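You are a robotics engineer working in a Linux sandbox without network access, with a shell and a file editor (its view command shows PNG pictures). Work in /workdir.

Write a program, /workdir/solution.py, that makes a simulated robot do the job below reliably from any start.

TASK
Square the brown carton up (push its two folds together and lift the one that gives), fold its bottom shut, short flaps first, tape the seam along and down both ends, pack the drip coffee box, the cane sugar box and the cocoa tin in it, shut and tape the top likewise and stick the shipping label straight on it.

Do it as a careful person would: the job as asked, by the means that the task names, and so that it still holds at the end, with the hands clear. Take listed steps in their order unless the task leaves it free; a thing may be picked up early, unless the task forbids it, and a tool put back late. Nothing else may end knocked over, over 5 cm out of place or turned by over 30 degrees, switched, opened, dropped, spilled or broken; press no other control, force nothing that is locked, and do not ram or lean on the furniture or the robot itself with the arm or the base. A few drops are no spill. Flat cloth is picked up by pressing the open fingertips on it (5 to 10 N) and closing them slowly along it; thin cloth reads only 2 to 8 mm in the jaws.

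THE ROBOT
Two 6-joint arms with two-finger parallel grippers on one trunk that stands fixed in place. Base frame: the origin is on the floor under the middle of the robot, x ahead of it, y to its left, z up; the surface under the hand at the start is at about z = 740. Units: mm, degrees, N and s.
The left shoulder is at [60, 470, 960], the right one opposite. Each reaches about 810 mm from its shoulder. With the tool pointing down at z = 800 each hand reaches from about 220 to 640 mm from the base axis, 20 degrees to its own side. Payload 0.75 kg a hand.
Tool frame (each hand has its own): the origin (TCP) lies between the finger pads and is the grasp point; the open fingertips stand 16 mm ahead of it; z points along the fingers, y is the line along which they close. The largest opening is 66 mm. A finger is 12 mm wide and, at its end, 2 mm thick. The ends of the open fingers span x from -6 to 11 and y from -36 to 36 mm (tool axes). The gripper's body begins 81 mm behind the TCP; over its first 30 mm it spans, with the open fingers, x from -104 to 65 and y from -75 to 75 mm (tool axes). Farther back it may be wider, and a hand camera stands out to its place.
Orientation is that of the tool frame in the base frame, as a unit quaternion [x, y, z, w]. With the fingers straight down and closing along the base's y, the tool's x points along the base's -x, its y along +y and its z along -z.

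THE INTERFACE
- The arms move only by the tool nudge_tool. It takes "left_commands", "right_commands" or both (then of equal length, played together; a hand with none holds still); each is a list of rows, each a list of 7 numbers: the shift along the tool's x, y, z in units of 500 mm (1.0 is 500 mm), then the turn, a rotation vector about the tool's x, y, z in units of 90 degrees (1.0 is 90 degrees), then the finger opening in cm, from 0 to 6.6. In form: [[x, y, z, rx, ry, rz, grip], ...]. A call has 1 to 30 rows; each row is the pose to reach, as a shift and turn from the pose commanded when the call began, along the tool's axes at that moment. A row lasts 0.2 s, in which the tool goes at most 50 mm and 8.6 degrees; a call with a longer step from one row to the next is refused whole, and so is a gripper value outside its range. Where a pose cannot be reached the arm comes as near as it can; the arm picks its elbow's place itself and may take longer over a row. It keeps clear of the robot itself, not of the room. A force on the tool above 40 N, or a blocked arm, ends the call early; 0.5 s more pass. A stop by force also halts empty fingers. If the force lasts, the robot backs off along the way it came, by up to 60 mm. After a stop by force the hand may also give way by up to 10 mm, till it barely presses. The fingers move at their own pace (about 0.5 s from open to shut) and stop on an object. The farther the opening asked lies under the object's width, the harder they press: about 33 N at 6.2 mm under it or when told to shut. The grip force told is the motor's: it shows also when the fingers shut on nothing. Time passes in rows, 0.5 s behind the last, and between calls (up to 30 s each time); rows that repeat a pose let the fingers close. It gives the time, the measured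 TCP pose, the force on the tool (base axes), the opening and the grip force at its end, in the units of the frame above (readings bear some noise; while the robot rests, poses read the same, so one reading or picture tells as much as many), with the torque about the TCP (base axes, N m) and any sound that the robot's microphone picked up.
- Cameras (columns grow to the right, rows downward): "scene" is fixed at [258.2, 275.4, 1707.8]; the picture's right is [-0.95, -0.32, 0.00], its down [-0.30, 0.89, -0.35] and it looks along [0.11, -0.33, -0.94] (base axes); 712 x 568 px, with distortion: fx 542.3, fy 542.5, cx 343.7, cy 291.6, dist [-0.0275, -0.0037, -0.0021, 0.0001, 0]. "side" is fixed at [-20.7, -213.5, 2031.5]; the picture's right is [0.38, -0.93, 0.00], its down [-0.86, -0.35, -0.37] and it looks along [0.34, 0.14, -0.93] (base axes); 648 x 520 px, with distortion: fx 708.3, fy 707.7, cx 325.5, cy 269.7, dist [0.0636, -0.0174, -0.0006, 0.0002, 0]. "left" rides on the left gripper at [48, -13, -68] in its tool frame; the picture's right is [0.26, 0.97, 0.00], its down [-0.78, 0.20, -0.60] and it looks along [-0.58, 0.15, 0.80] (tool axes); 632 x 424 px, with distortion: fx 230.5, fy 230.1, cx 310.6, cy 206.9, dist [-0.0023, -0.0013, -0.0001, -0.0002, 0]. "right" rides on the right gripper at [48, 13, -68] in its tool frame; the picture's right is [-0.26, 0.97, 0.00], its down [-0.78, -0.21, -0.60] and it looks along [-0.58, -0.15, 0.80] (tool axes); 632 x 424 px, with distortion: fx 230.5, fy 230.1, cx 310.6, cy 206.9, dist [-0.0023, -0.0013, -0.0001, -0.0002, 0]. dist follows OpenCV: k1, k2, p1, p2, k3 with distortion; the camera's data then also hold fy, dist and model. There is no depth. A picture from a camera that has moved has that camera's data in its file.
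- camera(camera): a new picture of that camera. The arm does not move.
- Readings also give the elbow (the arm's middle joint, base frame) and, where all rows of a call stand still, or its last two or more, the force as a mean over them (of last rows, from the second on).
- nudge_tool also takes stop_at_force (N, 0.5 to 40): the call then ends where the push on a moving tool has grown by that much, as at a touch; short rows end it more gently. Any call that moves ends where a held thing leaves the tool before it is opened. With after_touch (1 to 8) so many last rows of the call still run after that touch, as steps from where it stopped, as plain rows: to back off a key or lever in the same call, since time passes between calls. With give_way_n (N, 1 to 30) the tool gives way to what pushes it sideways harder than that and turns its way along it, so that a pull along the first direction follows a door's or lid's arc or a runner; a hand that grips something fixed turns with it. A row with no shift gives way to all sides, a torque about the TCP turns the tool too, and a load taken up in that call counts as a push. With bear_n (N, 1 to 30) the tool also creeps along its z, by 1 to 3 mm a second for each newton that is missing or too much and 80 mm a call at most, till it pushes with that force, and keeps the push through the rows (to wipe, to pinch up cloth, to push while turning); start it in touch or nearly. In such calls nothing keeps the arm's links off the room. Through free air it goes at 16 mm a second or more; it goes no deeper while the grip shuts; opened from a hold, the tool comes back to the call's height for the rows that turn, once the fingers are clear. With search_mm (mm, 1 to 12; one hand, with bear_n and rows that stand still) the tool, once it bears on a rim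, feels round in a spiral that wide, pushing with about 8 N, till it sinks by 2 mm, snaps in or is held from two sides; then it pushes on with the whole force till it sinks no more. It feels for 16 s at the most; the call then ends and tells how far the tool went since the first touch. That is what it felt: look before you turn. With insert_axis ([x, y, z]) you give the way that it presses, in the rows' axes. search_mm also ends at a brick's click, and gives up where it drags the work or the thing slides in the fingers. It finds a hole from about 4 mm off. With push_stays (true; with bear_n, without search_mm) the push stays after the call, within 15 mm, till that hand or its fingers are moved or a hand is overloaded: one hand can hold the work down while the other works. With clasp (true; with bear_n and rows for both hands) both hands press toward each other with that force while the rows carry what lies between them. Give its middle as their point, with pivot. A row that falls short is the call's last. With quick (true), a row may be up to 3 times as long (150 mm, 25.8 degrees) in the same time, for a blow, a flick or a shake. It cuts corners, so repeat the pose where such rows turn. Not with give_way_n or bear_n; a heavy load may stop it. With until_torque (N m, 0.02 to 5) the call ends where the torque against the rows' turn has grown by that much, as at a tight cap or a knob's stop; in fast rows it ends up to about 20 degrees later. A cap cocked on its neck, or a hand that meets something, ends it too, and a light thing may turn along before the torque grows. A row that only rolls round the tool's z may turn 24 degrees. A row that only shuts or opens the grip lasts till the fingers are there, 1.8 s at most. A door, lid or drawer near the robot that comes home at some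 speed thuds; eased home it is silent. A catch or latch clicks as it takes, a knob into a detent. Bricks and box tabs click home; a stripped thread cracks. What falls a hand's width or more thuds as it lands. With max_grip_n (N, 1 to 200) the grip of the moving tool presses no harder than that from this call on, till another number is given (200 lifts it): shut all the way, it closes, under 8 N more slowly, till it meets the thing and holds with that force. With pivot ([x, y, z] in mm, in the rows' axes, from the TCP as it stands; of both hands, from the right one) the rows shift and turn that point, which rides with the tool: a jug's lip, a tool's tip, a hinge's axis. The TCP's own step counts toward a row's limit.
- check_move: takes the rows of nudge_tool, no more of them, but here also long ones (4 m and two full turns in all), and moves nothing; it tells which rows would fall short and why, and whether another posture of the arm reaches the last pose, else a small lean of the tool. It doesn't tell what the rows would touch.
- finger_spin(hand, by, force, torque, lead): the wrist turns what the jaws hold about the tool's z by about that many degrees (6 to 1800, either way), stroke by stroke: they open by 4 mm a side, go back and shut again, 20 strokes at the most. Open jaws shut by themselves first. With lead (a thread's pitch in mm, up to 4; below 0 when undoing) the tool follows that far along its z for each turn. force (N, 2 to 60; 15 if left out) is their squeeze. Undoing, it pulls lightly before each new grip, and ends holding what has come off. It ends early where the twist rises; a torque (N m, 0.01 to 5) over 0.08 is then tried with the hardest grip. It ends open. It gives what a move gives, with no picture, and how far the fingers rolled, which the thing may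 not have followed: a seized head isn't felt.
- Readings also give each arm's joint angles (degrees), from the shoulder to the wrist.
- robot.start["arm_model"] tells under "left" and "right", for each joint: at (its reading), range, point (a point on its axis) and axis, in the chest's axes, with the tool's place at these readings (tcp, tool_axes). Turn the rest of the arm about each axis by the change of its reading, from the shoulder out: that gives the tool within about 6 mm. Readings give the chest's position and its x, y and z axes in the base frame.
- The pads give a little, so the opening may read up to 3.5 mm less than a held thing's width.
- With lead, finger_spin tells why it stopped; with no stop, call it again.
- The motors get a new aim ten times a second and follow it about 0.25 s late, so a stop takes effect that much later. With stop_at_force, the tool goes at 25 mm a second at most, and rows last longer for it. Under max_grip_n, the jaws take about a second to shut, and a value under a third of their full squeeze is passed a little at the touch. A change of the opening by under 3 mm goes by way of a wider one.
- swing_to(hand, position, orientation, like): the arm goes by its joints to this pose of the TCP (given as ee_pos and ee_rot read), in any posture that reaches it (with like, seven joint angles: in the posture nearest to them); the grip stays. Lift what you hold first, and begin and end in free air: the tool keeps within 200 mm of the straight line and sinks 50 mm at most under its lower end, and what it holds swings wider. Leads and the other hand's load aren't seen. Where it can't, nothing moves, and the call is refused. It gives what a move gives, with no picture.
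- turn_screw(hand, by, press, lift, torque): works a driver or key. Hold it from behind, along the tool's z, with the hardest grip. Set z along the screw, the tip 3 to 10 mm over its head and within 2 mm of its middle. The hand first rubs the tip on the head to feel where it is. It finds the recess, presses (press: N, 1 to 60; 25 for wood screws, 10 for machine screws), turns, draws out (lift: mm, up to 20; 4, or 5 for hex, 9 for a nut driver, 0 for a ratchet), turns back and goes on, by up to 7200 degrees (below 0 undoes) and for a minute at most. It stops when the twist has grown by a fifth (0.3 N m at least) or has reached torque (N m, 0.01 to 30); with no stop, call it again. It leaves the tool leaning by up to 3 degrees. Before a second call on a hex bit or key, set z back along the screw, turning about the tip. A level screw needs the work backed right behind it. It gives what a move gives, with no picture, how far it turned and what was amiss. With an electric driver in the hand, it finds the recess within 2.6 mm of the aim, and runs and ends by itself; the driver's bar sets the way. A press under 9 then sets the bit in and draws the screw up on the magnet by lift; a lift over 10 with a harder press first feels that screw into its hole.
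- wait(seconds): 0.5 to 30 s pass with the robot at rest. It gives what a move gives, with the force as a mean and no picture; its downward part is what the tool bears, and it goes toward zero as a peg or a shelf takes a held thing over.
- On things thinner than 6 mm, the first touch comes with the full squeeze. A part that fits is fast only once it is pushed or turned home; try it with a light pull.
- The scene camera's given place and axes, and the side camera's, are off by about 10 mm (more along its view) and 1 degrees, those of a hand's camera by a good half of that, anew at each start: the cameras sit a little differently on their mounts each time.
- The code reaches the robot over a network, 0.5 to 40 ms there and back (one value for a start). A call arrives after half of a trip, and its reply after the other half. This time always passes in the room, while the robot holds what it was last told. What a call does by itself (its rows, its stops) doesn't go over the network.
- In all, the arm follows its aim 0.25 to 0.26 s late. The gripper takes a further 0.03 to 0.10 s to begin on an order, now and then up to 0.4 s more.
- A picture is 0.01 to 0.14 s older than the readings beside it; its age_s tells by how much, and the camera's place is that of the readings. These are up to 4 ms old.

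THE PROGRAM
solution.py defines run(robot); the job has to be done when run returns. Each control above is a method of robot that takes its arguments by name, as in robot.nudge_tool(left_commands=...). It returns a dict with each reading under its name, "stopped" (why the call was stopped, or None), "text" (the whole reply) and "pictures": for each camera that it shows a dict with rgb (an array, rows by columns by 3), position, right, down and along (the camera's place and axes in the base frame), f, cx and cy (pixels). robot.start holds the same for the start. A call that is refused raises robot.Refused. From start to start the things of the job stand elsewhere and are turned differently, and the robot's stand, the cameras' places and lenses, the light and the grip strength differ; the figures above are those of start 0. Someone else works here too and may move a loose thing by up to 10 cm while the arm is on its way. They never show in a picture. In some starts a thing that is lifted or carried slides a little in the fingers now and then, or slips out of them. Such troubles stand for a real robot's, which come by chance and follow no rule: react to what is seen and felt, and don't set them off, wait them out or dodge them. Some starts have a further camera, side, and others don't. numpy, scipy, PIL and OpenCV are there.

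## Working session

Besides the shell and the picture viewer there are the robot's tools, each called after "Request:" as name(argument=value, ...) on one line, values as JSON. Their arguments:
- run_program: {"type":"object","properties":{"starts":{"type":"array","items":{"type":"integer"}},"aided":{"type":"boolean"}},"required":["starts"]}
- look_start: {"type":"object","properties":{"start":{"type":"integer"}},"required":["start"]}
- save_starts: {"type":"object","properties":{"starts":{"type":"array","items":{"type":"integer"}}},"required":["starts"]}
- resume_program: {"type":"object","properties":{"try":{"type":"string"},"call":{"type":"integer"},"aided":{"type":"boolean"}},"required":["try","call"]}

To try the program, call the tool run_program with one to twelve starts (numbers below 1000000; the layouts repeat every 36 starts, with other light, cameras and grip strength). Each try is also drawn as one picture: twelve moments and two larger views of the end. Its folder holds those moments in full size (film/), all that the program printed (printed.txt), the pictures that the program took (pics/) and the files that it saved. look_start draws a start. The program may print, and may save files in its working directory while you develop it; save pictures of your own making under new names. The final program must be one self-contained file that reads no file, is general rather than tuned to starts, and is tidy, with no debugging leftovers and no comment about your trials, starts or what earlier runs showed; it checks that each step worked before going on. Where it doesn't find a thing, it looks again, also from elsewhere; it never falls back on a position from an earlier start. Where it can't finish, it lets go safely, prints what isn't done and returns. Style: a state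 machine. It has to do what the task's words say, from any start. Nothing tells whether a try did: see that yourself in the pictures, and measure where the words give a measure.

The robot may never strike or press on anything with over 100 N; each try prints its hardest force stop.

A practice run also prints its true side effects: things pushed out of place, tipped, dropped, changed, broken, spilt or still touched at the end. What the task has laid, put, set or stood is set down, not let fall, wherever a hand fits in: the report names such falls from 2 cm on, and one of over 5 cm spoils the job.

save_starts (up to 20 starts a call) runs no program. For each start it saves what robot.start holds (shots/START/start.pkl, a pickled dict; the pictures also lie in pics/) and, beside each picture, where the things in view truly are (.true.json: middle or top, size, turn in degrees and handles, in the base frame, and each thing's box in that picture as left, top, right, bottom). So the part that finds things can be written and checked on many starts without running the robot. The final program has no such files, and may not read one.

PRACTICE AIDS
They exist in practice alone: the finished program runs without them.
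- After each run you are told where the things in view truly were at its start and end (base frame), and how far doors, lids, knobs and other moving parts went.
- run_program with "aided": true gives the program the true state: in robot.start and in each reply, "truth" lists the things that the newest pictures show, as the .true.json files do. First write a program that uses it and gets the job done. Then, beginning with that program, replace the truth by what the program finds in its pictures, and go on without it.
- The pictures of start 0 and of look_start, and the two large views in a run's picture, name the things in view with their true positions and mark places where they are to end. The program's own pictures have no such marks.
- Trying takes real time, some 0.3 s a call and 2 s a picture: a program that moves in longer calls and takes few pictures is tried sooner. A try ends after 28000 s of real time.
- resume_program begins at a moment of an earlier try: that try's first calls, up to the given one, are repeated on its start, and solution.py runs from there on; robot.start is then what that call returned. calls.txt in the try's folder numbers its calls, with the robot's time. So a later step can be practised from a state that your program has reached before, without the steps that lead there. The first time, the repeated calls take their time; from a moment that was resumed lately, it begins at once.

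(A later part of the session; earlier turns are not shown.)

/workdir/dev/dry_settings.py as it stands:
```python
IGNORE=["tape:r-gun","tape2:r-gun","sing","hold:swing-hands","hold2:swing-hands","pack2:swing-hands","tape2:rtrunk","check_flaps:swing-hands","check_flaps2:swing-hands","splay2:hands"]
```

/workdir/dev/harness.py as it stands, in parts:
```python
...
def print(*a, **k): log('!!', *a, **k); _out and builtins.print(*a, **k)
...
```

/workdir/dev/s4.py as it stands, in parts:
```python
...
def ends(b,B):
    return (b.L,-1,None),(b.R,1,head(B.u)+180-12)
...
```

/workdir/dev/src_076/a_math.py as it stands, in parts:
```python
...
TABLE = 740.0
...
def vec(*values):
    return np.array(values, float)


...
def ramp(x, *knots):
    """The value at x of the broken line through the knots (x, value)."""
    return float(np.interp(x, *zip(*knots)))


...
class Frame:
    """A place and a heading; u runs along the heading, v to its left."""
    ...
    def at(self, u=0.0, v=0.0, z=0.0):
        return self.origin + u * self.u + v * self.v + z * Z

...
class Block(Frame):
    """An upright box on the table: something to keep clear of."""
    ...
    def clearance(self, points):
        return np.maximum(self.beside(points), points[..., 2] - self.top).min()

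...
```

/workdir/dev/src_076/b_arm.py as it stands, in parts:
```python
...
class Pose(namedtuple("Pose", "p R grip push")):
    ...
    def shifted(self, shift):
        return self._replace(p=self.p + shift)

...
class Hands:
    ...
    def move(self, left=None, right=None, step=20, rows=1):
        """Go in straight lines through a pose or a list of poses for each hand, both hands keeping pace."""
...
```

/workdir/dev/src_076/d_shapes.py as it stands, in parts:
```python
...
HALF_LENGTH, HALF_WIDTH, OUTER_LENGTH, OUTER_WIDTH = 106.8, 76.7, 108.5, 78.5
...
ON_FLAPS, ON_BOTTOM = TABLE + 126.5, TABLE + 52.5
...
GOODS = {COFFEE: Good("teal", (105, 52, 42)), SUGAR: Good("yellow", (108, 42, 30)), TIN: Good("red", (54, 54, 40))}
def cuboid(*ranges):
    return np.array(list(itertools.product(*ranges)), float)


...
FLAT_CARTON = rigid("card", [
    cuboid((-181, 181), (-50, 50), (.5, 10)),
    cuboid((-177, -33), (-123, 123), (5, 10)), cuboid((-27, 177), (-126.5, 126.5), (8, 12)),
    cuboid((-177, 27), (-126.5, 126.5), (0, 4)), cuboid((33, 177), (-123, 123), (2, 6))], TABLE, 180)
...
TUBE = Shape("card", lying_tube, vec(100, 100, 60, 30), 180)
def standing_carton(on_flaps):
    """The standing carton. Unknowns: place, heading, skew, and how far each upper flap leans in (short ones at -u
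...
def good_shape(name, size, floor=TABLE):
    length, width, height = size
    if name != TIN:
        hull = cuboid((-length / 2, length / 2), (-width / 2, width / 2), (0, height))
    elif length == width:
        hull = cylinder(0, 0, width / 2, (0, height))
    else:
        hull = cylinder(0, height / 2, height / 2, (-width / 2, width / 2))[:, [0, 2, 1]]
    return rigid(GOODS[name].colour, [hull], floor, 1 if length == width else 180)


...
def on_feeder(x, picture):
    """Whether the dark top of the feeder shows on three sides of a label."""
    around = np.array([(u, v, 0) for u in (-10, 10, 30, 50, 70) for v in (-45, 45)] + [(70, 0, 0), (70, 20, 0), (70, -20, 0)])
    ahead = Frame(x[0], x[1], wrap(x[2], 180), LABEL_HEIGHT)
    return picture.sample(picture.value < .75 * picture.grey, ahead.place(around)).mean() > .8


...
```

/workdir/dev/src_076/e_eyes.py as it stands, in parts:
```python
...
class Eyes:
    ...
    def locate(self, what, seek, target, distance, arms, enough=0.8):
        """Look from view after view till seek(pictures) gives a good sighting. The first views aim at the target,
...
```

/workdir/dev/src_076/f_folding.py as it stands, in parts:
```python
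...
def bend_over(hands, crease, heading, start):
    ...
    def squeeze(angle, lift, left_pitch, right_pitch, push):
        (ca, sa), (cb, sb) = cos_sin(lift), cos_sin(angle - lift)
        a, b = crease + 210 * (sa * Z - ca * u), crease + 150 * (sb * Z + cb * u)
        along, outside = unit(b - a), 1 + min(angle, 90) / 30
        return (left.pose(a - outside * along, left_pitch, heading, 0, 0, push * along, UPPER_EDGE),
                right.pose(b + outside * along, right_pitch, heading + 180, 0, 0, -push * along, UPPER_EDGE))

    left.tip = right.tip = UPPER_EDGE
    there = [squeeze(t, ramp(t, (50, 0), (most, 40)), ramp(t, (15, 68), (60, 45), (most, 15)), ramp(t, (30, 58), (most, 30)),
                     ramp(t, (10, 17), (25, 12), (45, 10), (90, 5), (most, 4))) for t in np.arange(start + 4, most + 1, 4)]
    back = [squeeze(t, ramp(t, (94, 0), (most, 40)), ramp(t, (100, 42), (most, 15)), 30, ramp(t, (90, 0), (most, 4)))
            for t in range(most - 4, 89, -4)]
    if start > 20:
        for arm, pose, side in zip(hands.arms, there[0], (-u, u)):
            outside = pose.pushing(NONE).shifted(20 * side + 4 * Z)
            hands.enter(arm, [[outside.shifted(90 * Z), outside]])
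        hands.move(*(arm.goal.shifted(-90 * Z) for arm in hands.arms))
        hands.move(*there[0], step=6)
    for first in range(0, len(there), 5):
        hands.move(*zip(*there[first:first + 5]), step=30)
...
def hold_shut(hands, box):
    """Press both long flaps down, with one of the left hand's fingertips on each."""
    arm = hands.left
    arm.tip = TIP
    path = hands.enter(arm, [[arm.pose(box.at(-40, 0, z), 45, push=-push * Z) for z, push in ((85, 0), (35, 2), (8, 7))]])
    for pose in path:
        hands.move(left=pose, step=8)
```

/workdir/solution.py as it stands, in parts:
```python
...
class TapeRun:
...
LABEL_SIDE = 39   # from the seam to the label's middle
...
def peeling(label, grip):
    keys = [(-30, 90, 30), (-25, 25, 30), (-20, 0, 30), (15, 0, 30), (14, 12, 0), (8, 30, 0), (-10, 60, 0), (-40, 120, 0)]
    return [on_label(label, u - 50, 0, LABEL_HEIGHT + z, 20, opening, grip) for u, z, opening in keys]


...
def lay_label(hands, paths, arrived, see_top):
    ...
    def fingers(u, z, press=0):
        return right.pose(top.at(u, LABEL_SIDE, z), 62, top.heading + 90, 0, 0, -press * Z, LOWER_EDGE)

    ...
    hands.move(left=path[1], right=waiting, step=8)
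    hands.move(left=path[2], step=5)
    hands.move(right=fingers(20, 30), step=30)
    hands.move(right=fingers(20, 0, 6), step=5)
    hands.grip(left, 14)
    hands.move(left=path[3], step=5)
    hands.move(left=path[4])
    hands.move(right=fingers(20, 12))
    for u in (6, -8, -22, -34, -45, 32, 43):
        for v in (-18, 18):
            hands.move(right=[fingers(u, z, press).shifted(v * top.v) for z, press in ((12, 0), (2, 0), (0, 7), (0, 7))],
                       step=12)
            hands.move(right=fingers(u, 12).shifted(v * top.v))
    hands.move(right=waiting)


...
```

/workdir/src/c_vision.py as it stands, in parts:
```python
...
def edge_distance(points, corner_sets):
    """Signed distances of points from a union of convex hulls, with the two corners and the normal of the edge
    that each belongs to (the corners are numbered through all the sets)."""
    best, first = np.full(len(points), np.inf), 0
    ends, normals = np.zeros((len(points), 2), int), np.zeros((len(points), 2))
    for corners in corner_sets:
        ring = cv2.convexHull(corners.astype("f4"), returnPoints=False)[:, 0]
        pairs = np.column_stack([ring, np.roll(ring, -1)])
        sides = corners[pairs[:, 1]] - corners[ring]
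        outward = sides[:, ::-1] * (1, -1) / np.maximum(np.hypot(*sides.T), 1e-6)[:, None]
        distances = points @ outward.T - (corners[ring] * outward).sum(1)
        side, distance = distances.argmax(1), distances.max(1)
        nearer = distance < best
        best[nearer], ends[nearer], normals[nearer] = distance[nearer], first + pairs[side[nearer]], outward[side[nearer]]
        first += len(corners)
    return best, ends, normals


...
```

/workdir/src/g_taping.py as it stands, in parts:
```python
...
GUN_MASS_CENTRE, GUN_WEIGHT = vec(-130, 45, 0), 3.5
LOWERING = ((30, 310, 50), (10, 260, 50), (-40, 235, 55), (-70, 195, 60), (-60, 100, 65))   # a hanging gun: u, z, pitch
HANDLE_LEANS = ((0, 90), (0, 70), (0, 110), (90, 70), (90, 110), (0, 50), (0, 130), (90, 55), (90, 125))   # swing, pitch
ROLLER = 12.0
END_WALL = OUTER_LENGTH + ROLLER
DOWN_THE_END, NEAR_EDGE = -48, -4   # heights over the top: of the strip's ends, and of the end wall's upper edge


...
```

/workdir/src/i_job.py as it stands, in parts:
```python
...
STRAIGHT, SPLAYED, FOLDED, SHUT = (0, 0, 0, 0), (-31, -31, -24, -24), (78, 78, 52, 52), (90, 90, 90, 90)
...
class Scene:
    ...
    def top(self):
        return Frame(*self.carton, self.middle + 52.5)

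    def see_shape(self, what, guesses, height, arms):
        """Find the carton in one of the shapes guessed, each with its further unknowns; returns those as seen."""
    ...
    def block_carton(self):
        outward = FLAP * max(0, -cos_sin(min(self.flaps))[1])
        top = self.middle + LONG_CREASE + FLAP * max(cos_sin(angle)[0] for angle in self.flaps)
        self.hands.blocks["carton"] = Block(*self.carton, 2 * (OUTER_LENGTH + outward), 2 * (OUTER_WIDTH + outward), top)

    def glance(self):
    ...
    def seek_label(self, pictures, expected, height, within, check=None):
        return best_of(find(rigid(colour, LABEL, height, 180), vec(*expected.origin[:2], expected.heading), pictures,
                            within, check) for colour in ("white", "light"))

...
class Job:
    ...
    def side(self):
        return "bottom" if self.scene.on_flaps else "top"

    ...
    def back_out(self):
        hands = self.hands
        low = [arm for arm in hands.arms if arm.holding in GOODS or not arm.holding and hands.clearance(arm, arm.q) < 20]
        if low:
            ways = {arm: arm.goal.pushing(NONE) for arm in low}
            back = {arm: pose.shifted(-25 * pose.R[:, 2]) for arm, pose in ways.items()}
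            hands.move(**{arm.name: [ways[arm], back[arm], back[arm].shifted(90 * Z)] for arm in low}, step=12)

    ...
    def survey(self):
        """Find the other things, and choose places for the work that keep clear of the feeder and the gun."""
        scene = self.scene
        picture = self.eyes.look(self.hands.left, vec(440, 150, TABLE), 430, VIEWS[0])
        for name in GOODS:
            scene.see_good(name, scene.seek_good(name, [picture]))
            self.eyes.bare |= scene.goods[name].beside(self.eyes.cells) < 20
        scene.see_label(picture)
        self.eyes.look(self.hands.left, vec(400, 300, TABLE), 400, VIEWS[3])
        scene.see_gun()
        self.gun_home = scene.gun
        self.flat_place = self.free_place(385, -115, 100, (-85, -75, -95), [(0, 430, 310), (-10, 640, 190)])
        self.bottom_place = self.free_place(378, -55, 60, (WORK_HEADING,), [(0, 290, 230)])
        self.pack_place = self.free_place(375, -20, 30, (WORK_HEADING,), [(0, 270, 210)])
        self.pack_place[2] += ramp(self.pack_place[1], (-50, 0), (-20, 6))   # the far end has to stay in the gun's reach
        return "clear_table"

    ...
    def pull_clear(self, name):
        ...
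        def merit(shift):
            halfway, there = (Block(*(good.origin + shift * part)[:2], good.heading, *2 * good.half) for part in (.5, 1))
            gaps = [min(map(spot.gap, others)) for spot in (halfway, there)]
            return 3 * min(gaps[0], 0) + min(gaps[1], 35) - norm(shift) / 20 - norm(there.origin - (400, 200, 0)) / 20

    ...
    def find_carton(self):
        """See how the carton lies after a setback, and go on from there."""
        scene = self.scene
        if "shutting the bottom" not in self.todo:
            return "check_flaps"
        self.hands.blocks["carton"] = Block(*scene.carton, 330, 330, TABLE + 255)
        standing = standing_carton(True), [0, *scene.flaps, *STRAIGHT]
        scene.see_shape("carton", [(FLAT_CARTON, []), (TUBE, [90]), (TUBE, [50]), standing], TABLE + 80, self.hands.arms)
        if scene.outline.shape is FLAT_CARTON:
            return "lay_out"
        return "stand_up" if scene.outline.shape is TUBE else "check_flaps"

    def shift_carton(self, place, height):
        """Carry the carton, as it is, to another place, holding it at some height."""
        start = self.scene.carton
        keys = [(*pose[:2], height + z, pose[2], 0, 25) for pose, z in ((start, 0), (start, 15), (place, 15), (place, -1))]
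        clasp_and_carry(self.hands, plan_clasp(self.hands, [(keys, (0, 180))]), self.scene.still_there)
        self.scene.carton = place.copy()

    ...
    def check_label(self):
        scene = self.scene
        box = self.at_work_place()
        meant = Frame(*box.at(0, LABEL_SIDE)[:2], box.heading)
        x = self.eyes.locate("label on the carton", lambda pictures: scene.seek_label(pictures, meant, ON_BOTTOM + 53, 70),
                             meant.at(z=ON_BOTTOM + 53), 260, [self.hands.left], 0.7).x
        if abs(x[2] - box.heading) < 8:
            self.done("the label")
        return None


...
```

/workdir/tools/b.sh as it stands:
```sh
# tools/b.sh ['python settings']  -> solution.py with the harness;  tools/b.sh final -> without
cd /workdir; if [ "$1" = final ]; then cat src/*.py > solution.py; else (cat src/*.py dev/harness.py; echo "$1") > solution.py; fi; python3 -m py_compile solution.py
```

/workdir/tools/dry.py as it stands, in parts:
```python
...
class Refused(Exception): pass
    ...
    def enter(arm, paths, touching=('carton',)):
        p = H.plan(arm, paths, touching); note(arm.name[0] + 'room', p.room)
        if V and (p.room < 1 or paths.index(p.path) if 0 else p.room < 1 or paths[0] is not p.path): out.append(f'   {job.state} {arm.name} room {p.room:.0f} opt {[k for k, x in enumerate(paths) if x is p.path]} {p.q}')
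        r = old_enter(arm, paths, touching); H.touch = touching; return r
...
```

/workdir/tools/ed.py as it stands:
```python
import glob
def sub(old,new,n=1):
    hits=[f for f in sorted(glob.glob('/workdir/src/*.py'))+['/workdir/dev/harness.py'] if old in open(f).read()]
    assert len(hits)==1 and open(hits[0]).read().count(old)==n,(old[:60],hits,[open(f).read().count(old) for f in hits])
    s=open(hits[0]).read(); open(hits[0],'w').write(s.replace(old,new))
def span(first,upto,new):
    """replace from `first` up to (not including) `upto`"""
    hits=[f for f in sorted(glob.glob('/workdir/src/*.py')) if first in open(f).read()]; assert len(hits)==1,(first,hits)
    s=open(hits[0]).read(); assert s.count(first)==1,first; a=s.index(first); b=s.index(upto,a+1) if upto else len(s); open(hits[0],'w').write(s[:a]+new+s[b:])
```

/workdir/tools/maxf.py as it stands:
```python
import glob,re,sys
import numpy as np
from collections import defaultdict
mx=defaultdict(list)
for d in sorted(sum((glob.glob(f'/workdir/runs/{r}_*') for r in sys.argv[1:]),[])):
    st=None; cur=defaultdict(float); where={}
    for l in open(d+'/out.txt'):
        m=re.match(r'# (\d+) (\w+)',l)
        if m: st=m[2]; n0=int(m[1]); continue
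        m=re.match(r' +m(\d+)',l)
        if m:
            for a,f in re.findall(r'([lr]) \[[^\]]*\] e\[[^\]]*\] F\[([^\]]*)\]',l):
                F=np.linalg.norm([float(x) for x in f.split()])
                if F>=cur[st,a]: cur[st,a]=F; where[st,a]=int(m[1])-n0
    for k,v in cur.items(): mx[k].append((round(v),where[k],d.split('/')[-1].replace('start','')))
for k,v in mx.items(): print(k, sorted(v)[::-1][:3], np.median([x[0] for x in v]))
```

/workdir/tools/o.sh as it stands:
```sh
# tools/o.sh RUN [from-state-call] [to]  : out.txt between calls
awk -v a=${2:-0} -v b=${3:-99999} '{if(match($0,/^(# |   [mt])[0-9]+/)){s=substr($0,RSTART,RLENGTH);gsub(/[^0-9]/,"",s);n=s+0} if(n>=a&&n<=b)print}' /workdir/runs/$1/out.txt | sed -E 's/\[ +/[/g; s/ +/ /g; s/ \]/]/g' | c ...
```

```bash
cd /workdir && python3 - <<'E'
exec(open('/workdir/tools/ed.py').read())
sub('''        best[nearer], ends[nearer], normals[nearer] = distance[nearer], first + pairs[side[nearer]], outward[side[nearer]]
''','''        best[nearer] = distance[nearer]
        ends[nearer], normals[nearer] = first + pairs[side[nearer]], outward[side[nearer]]
''')
sub('''    around = np.array([(u, v, 0) for u in (-10, 10, 30, 50, 70) for v in (-45, 45)] + [(70, 0, 0), (70, 20, 0), (70, -20, 0)])
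''','''    around = np.vstack([cuboid(range(-10, 71, 20), (-45, 45), (0,)), cuboid((70,), (-20, 0, 20), (0,))])
''')
sub('''    there = [squeeze(t, ramp(t, (50, 0), (most, 40)), ramp(t, (15, 68), (60, 45), (most, 15)), ramp(t, (30, 58), (most, 30)),
                     ramp(t, (10, 17), (25, 12), (45, 10), (90, 5), (most, 4))) for t in np.arange(start + 4, most + 1, 4)]
''','''    there = [squeeze(t, ramp(t, (50, 0), (most, 40)), ramp(t, (15, 68), (60, 45), (most, 15)),
                     ramp(t, (30, 58), (most, 30)), ramp(t, (10, 17), (25, 12), (45, 10), (90, 5), (most, 4)))
             for t in np.arange(start + 4, most + 1, 4)]
''')
sub('''    path = hands.enter(arm, [[arm.pose(box.at(-40, 0, z), 45, push=-push * Z) for z, push in ((85, 0), (35, 2), (8, 7))]])
    for pose in path:
''','''    path = [arm.pose(box.at(-40, 0, z), 45, push=-push * Z) for z, push in ((85, 0), (35, 2), (8, 7))]
    for pose in hands.enter(arm, [path]):
''')
sub('''LOWERING = ((30, 310, 50), (10, 260, 50), (-40, 235, 55), (-70, 195, 60), (-60, 100, 65))   # a hanging gun: u, z, pitch
HANDLE_LEANS = ((0, 90), (0, 70), (0, 110), (90, 70), (90, 110), (0, 50), (0, 130), (90, 55), (90, 125))   # swing, pitch
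ROLLER = 12.0
END_WALL = OUTER_LENGTH + ROLLER
DOWN_THE_END, NEAR_EDGE = -48, -4   # heights over the top: of the strip's ends, and of the end wall's upper edge
''','''ROLLER = 12.0                                           # its radius
END_WALL = OUTER_LENGTH + ROLLER
DOWN_THE_END, NEAR_EDGE = -48, -4   # heights over the top: of the strip's ends, and of the end wall's upper edge

# For a gun that is lifted by its handle's end: the hand's swing and pitch in taking it, and the hand's place along
# the gun, its height and its pitch in laying it down.
HANDLE_LEANS = ((0, 90), (0, 70), (0, 110), (90, 70), (90, 110), (0, 50), (0, 130), (90, 55), (90, 125))
LOWERING = ((30, 310, 50), (10, 260, 50), (-40, 235, 55), (-70, 195, 60), (-60, 100, 65))
''')
sub('''    keys = [(-30, 90, 30), (-25, 25, 30), (-20, 0, 30), (15, 0, 30), (14, 12, 0), (8, 30, 0), (-10, 60, 0), (-40, 120, 0)]
''','''    keys = [(-30, 90, 30), (-25, 25, 30), (-20, 0, 30), (15, 0, 30),
            (14, 12, 0), (8, 30, 0), (-10, 60, 0), (-40, 120, 0)]
''')
sub('''    for u in (6, -8, -22, -34, -45, 32, 43):
        for v in (-18, 18):
            hands.move(right=[fingers(u, z, press).shifted(v * top.v) for z, press in ((12, 0), (2, 0), (0, 7), (0, 7))],
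                       step=12)
            hands.move(right=fingers(u, 12).shifted(v * top.v))
''','''    for u, v in itertools.product((6, -8, -22, -34, -45, 32, 43), (-18, 18)):
        dab = [fingers(u, z, press).shifted(v * top.v) for z, press in ((12, 0), (2, 0), (0, 7), (0, 7))]
        hands.move(right=dab, step=12)
        hands.move(right=dab[0])
''')
sub('''        self.hands.blocks["carton"] = Block(*self.carton, 2 * (OUTER_LENGTH + outward), 2 * (OUTER_WIDTH + outward), top)
''','''        self.hands.blocks["carton"] = Block(*self.carton, *2 * (vec(OUTER_LENGTH, OUTER_WIDTH) + outward), top)
''')
sub('''        low = [arm for arm in hands.arms if arm.holding in GOODS or not arm.holding and hands.clearance(arm, arm.q) < 20]
''','''        low = [arm for arm in hands.arms
               if arm.holding in GOODS or not arm.holding and hands.clearance(arm, arm.q) < 20]
''')
sub("   # the far end has to stay in the gun's reach","   # keeps the far end in the gun's reach")
sub('''            halfway, there = (Block(*(good.origin + shift * part)[:2], good.heading, *2 * good.half) for part in (.5, 1))
''','''            halfway, there = (Block(*(good.origin + shift * t)[:2], good.heading, *2 * good.half) for t in (.5, 1))
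''')
sub('''        standing = standing_carton(True), [0, *scene.flaps, *STRAIGHT]
        scene.see_shape("carton", [(FLAT_CARTON, []), (TUBE, [90]), (TUBE, [50]), standing], TABLE + 80, self.hands.arms)
''','''        guesses = [(FLAT_CARTON, []), (TUBE, [90]), (TUBE, [50]), (standing_carton(True), [0, *scene.flaps, *STRAIGHT])]
        scene.see_shape("carton", guesses, TABLE + 80, self.hands.arms)
''')
sub('''        keys = [(*pose[:2], height + z, pose[2], 0, 25) for pose, z in ((start, 0), (start, 15), (place, 15), (place, -1))]
''','''        keys = [(x, y, height + z, heading, 0, 25)
                for (x, y, heading), z in ((start, 0), (start, 15), (place, 15), (place, -1))]
''')
sub('''        meant = Frame(*box.at(0, LABEL_SIDE)[:2], box.heading)
        x = self.eyes.locate("label on the carton", lambda pictures: scene.seek_label(pictures, meant, ON_BOTTOM + 53, 70),
                             meant.at(z=ON_BOTTOM + 53), 260, [self.hands.left], 0.7).x
''','''        meant, height = Frame(*box.at(0, LABEL_SIDE)[:2], box.heading), ON_BOTTOM + 53
        x = self.eyes.locate("label on the carton", lambda pictures: scene.seek_label(pictures, meant, height, 70),
                             meant.at(z=height), 260, [self.hands.left], 0.7).x
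''')
E
awk 'length>120{print FILENAME":"FNR": "length}' src/*.py; cat src/*.py > /tmp/s.py; python3 - <<'E'
import ast,re,collections
s=open('/tmp/s.py').read(); t=ast.parse(s)
words=collections.Counter(re.findall(r'\w+',s))
for n in ast.walk(t):
    if isinstance(n,(ast.FunctionDef,ast.ClassDef)) and words[n.name]<2: print('unused',n.name)
    if isinstance(n,ast.Name) and isinstance(n.ctx,ast.Store) and words[n.id]<2: print('unused',n.id)
    if isinstance(n,ast.Attribute) and isinstance(n.ctx,ast.Store) and words[n.attr]<2: print('unused',n.attr)
for f in ast.walk(t):
    if isinstance(f,ast.FunctionDef):
        st={n.id for n in ast.walk(f) if isinstance(n,ast.Name) and isinstance(n.ctx,ast.Store)}|{a.arg for a in f.args.args}
        ld={n.id for n in ast.walk(f) if isinstance(n,ast.Name) and isinstance(n.ctx,ast.Load)}
        if st-ld-{'_','self'}: print(f.name,st-ld)
E
grep -n "good_shape(" src/*.py; tools/b.sh; python3 tools/dry.py 7 | tail -4; python3 tools/maxf.py 076 | tail -15
```

```text
src/d_shapes.py:90:def good_shape(name, size, floor=TABLE):
src/i_job.py:116:            sighting = find(good_shape(name, size), vec(*good.origin[:2], good.heading), pictures, within)
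   shut2:ltrunk=-4 stick_label2:hands=-3
   clear_table left drip coffee box to [340. 325.   0.] spare 44
   clear_table left cane sugar box to [500. 340.   0.] spare 77
   clear_table left cocoa tin to [320. 250.   0.] spare -10
('check_gun', 'r') [(28, 2, '076_151'), (5, 11, '076_157'), (5, 11, '076_152')] 4.0
('check_tape', 'l') [(8, 3, '076_156'), (8, 3, '076_153'), (7, 3, '076_155')] 5.5
('turn_over', 'l') [(23, 13, '076_146'), (23, 12, '076_144'), (21, 10, '076_149')] 21.0
('turn_over', 'r') [(20, 8, '076_147'), (20, 8, '076_144'), (19, 8, '076_156')] 18.0
('splay', 'l') [(9, 14, '076_149'), (9, 14, '076_147'), (9, 14, '076_145')] 8.0
('splay', 'r') [(9, 14, '076_158'), (9, 14, '076_157'), (9, 14, '076_156')] 9.0
('pack', 'l') [(12, 16, '076_144'), (11, 16, '076_157'), (11, 15, '076_152')] 10.0
('pack', 'r') [(4, 13, '076_153'), (4, 12, '076_147'), (3, 14, '076_149')] 2.0
('stick_label', 'l') [(18, 13, '076_147'), (17, 13, '076_158'), (17, 13, '076_156')] 15.0
('stick_label', 'r') [(21, 36, '076_147'), (20, 56, '076_146'), (20, 25, '076_155')] 19.0
('check_label', 'l') [(5, 3, '076_158'), (5, 3, '076_147'), (5, 3, '076_144')] 3.0
('check_label', 'r') [(4, 7, '076_144'), (3, 7, '076_157'), (3, 7, '076_152')] 2.0
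('check_packing', 'l') [(7, 2, '076_145')] 7.0
('clear_table', 'r') [(10, 7, '076_153'), (8, 7, '076_149'), (7, 6, '076_155')] 7.5
('check_tape', 'r') [(7, 24, '076_151')] 7.0
```

```bash
cd /workdir && grep -B12 -A6 '^!! clear_table: the drip' runs/076_start156/out.txt | tr -s ' ' | cut -c1-140; W=140 tools/o.sh 076_start157 478 500 | head -30; W=140 tools/o.sh 076_start145 425 440 | head -30
```

```text
# 78 clear_table t=94 real=172
 enter 78 left room 14 option [0] [ 63 12 107 -20 60 92]
 m80 l [290 152 829] e[0 2 0] F[-1 1 2] g66 
 find [82] teal q 0.99 [311.4 155.8 19.1] 0.0s
 find [82] teal q 0.80 [308.8 152.5 19.2] 0.1s
 = drip coffee box [311.4 155.8] err [-5.6 3.8] -1
 MOVED 83 drip coffee box [317. 152. 761.] -> [383. 165. 761.]
 m83 l [312 154 794] e[ 1 -2 2] F[-2 2 1] g66 
 MOVED 84 drip coffee box [383. 165. 761.] -> [411. 170. 761.]
 m84 l [312 155 768] e[1 0 0] F[ 1 -1 1] g66 
 m85 l [312 156 766] e[ 0 0 -2] F[ 1 -1 1] g0 
 m86 l [312 157 766] e[ 1 1 -2] F[0 0 1] g66 
!! clear_table: the drip coffee box is not in the fingers
 m87 l [308 154 885] e[-1 -1 2] F[ 0 0 -4] g66 
# 89 clear_table t=111 real=198
 enter 89 left room 14 option [0] [ 63 12 107 -20 60 91]
 m92 l [294 151 829] e[2 1 0] F[ 0 -1 1] g66 
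 find [94] teal q 0.99 [405.9 173.2 17.6] 0.0s
 find [94] teal q 0.77 [384.4 165.7 17.6] 0.0s
 m478 r [512 -558 742] e[0 -2 7] F[-5 1 12] g46 
 m479 r [513 -558 749] e[1 -3 4] F[4 -2 -3] g46 
 m480 r [510 -558 750] e[-2 -2 4] F[2 0 0] g22 
 m481 r [522 -467 750] e[2 -1 2] F[-2 -1 2] g22 
 fit [483] q 0.84 [0.3 -0.7 -0.4 -0.5]
 m484 r [461 -463 824] e[-1 3 0] F[2 0 2] g0 
 STOP 485 in row 1 (right hand): the held thing left the tool; the commanded pose is now the measured 
 m485 r [450 -275 860] e[0 0 0] F[0 0 0] g0 btf=84 ftf=84
!! tape: stopped in row 1 (right hand): the held thing left the tool; the commanded pose is now the measured one
 m486 l [345 35 955] e[3 3 -5] F[0 0 -4] g66 r [425 -274 952] e[-1 0 -5] F[0 1 -4] g0 btf=52 ftf=52 ltf=87 rtf=87
# 489 check_gun t=750 real=1244
 m491 r [243 -451 971] e[-2 -1 -1] F[-1 0 0] g66 
 find [493] red q 0.88 [542.5 -500.9 94.3] 0.1s
 = pose hub up [542.5 -500.9] 94 true [547.0, -505.0, 769.0] 96.0 0
 enter 493 right room 14 option [0] [-8 35 81 0 64 -102]
 m496 r [545 -545 754] e[-1 -2 1] F[0 0 2] g50 
 m497 r [544 -546 754] e[-1 -4 1] F[1 0 5] g22 
 m500 r [416 -562 755] e[-3 -1 0] F[-5 0 2] g22 
 m425 l [291 287 820] e[-1 1 1] F[-2 2 0] g66 btf=-23 ftf=-25 ltf=-28
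 find [427] red q 0.99 [319.8 267.4 0.2] 0.0s
 find [427] red q 0.54 [317.6 270.6 37.8] 0.1s
 = cocoa tin [319.8 267.4] err [-12.2 6.4] 0
 m428 l [321 269 790] e[1 1 0] F[-2 1 1] g66 btf=-23 ftf=-25 ltf=-28
 m429 l [320 271 766] e[0 4 0] F[1 -1 1] g66 ftf=-25 ltf=-28
 m430 l [321 271 765] e[1 4 -1] F[1 0 3] g53 ftf=-25 ltf=-28
 MOVED 431 cocoa tin [332. 261. 760.] -> [356. 237. 760.]
 SOUND 431 thud
 STOP 431 in row 16 (left hand): the held thing left the tool; the commanded pose is now the measured 
 m431 l [348 157 967] e[0 0 0] F[2 -3 0] g0 btf=-23 ftf=-25 ltf=-28 rtf=-29
!! pack: stopped in row 16 (left hand): the held thing left the tool; the commanded pose is now the measured one
# 432 check_packing t=640 real=1120
 m434 l [335 28 1006] e[-2 -1 0] F[-3 6 -2] g66 btf=-23 ftf=-25 ltf=-28 rtf=-29
 = shares 0.03 0.35 0.00
 = in carton cocoa tin False [-226. 141. 760.] yaw 86
 find [446] red q 0.97 [343.3 242.9 0.2] 0.0s
 find [446] red q 0.86 [337.6 245.5 61.3] 0.1s
 = cocoa tin [343.3 242.9] err [-12.7 5.9] 0
```

```bash
cd /workdir && python3 - <<'E'
exec(open('/workdir/tools/ed.py').read())
sub("def good_shape(name, size, floor=TABLE):","def good_shape(name, size):")
sub("[hull], floor, 1 if","[hull], TABLE, 1 if")
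E
sed -n '/stick_label/,$p' runs/076_start146/out.txt | tr -s ' ' | cut -c1-120 | head -48; python3 tools/maxf.py 076 | head -22
```

```text
# 576 stick_label t=887 real=1498
 find [579] white q 0.99 [533.3 46.7 0.8] 0.0s
 find [579] light q 0.66 [533.5 46.5 1. ] 0.1s
 = label [533.3 46.7] err [-8.7 -5.3] -1.2
 enter 581 left room 1 option [6] [ 40 30 115 -28 -48 -57]
 find [584] card q 0.97 [403.2 -3.4 -51.2 0.2 90. 90. 90. 85. ] 0.0s
 find [586] white q 0.00 [533.3 46.7 0.8] 0.0s
 find [586] light q 0.00 [533.3 46.7 0.8] 0.0s
 m587 l [465 48 816] e[2 2 1] F[-3 1 4] g30 
 m588 l [497 47 816] e[-1 0 1] F[-5 2 4] g30 
 m589 l [500 45 825] e[ 2 -1 10] F[-9 6 9] g0 
 m590 l [473 46 876] e[0 0 1] F[ 4 -3 -4] g0 
 m591 l [442 45 936] e[-1 -1 1] F[ 3 -4 -3] g0 
 find [594] card q 0.98 [374. -25.8 -52.7 0.4 90. 90. 90. 79.3] 0.0s
 = carton [374. -25.8 -52.5] flaps [90 90 90 79] err [-5.4 -3.3] -1.1 z 792 
 m596 l [379 33 938] e[1 0 3] F[-4 2 1] g0 
 enter 596 right room 14 option [0] [ 48 11 102 -8 40 15]
 m598 l [382 28 883] e[ 1 -1 3] F[-3 3 2] g0 r [ 395 -122 934] e[-1 0 -1] F[0 0 2] g0 
 m599 l [382 27 860] e[ 1 -1 3] F[-4 5 2] g0 
 m600 r [416 -19 874] e[-1 -1 -1] F[-3 -5 0] g0 
 m601 r [416 -17 847] e[-2 0 2] F[-4 -6 17] g0 
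 m602 l [385 25 865] e[ 3 -3 8] F[ 1 -2 4] g14 
 m603 l [363 58 865] e[4 1 8] F[ 5 -3 -2] g14 
 m604 l [334 93 928] e[2 0 3] F[ 4 -2 -3] g30 
 m605 r [417 -16 858] e[-1 2 1] F[ 0 -1 -3] g0 
 m606 r [394 -18 847] e[0 0 2] F[-2 -2 16] g0 
 m607 r [393 -18 857] e[-1 0 0] F[ 0 0 -3] g0 
 m608 r [424 2 847] e[ 1 -2 2] F[-5 -5 16] g0 
 m609 r [423 3 859] e[ 0 -2 2] F[ 0 -1 -2] g0 
 m610 r [385 -8 847] e[-1 -1 2] F[-2 -2 16] g0 
 m611 r [383 -7 857] e[-2 -1 0] F[ 0 0 -2] g0 
 m612 r [413 15 847] e[-1 -1 2] F[-4 -3 16] g0 
 m613 r [413 15 858] e[-1 0 1] F[-1 1 -2] g0 
 m614 r [377 5 847] e[-1 1 2] F[-2 -3 17] g0 
 m615 r [376 6 859] e[-2 2 2] F[ 0 0 -2] g0 
 m616 r [405 26 847] e[-1 0 2] F[-6 -6 16] g0 
 m617 r [407 27 858] e[1 0 1] F[-1 0 -2] g0 
 m618 r [370 14 847] e[1 0 2] F[-2 -2 16] g0 
 m619 r [369 14 859] e[-1 0 2] F[ 0 0 -3] g0 
 m620 r [399 34 847] e[ 0 -1 2] F[-3 -4 14] g0 
 m621 r [399 35 860] e[ 1 -1 3] F[ 0 1 -2] g0 
 m622 r [364 22 847] e[ 1 -1 2] F[-1 -4 16] g0 
 m623 r [364 23 858] e[1 0 1] F[ 1 0 -3] g0 
 m624 r [392 42 847] e[ 0 -2 2] F[-6 -8 16] g0 
 m625 r [392 42 855] e[ 0 -2 -2] F[ 0 0 -4] g0 
 m626 r [410 -38 847] e[0 0 2] F[-3 -2 17] g0 
 m627 r [410 -39 858] e[ 0 -1 1] F[-1 0 -2] g0 
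 m628 r [438 -17 847] e[-1 -1 2] F[-4 -3 16] g0 
('clear_table', 'l') [(20, 11, '076_158'), (10, 4, '076_152'), (9, 7, '076_156')] 7.5
('lay_out', 'r') [(5, 7, '076_149'), (4, 14, '076_151'), (4, 14, '076_146')] 3.0
('square', 'l') [(33, 7, '076_145'), (31, 7, '076_149'), (28, 8, '076_144')] 23.5
('square', 'r') [(35, 8, '076_152'), (24, 8, '076_151'), (23, 12, '076_155')] 22.0
('stand_up', 'l') [(24, 21, '076_153'), (24, 21, '076_149'), (24, 21, '076_145')] 22.0
('stand_up', 'r') [(21, 18, '076_151'), (20, 18, '076_144'), (19, 18, '076_152')] 17.5
('shut', 'l') [(27, 28, '076_153'), (25, 28, '076_155'), (25, 28, '076_144')] 22.0
('shut', 'r') [(24, 16, '076_151'), (18, 28, '076_149'), (17, 31, '076_155')] 17.0
('check_flaps', 'l') [(6, 2, '076_144'), (5, 2, '076_153'), (4, 2, '076_158')] 3.0
('check_flaps', 'r') [(4, 7, '076_151'), (3, 7, '076_158'), (3, 7, '076_157')] 2.0
('hold', 'l') [(18, 4, '076_144'), (17, 4, '076_147'), (16, 4, '076_155')] 15.0
('tape', 'r') [(27, 9, '076_146'), (24, 9, '076_144'), (23, 9, '076_156')] 18.5
('tape', 'l') [(18, 46, '076_146'), (17, 48, '076_157'), (17, 46, '076_153')] 16.0
('check_gun', 'r') [(28, 2, '076_151'), (5, 11, '076_157'), (5, 11, '076_152')] 4.0
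('check_tape', 'l') [(8, 3, '076_156'), (8, 3, '076_153'), (7, 3, '076_155')] 5.5
('turn_over', 'l') [(23, 13, '076_146'), (23, 12, '076_144'), (21, 10, '076_149')] 21.0
('turn_over', 'r') [(20, 8, '076_147'), (20, 8, '076_144'), (19, 8, '076_156')] 18.0
('splay', 'l') [(9, 14, '076_149'), (9, 14, '076_147'), (9, 14, '076_145')] 8.0
('splay', 'r') [(9, 14, '076_158'), (9, 14, '076_157'), (9, 14, '076_156')] 9.0
('pack', 'l') [(12, 16, '076_144'), (11, 16, '076_157'), (11, 15, '076_152')] 10.0
('pack', 'r') [(4, 13, '076_153'), (4, 12, '076_147'), (3, 14, '076_149')] 2.0
('stick_label', 'l') [(18, 13, '076_147'), (17, 13, '076_158'), (17, 13, '076_156')] 15.0
```

```bash
cd /workdir && tools/b.sh && cp -r src dev/src_077
```

```text
(no output)
```

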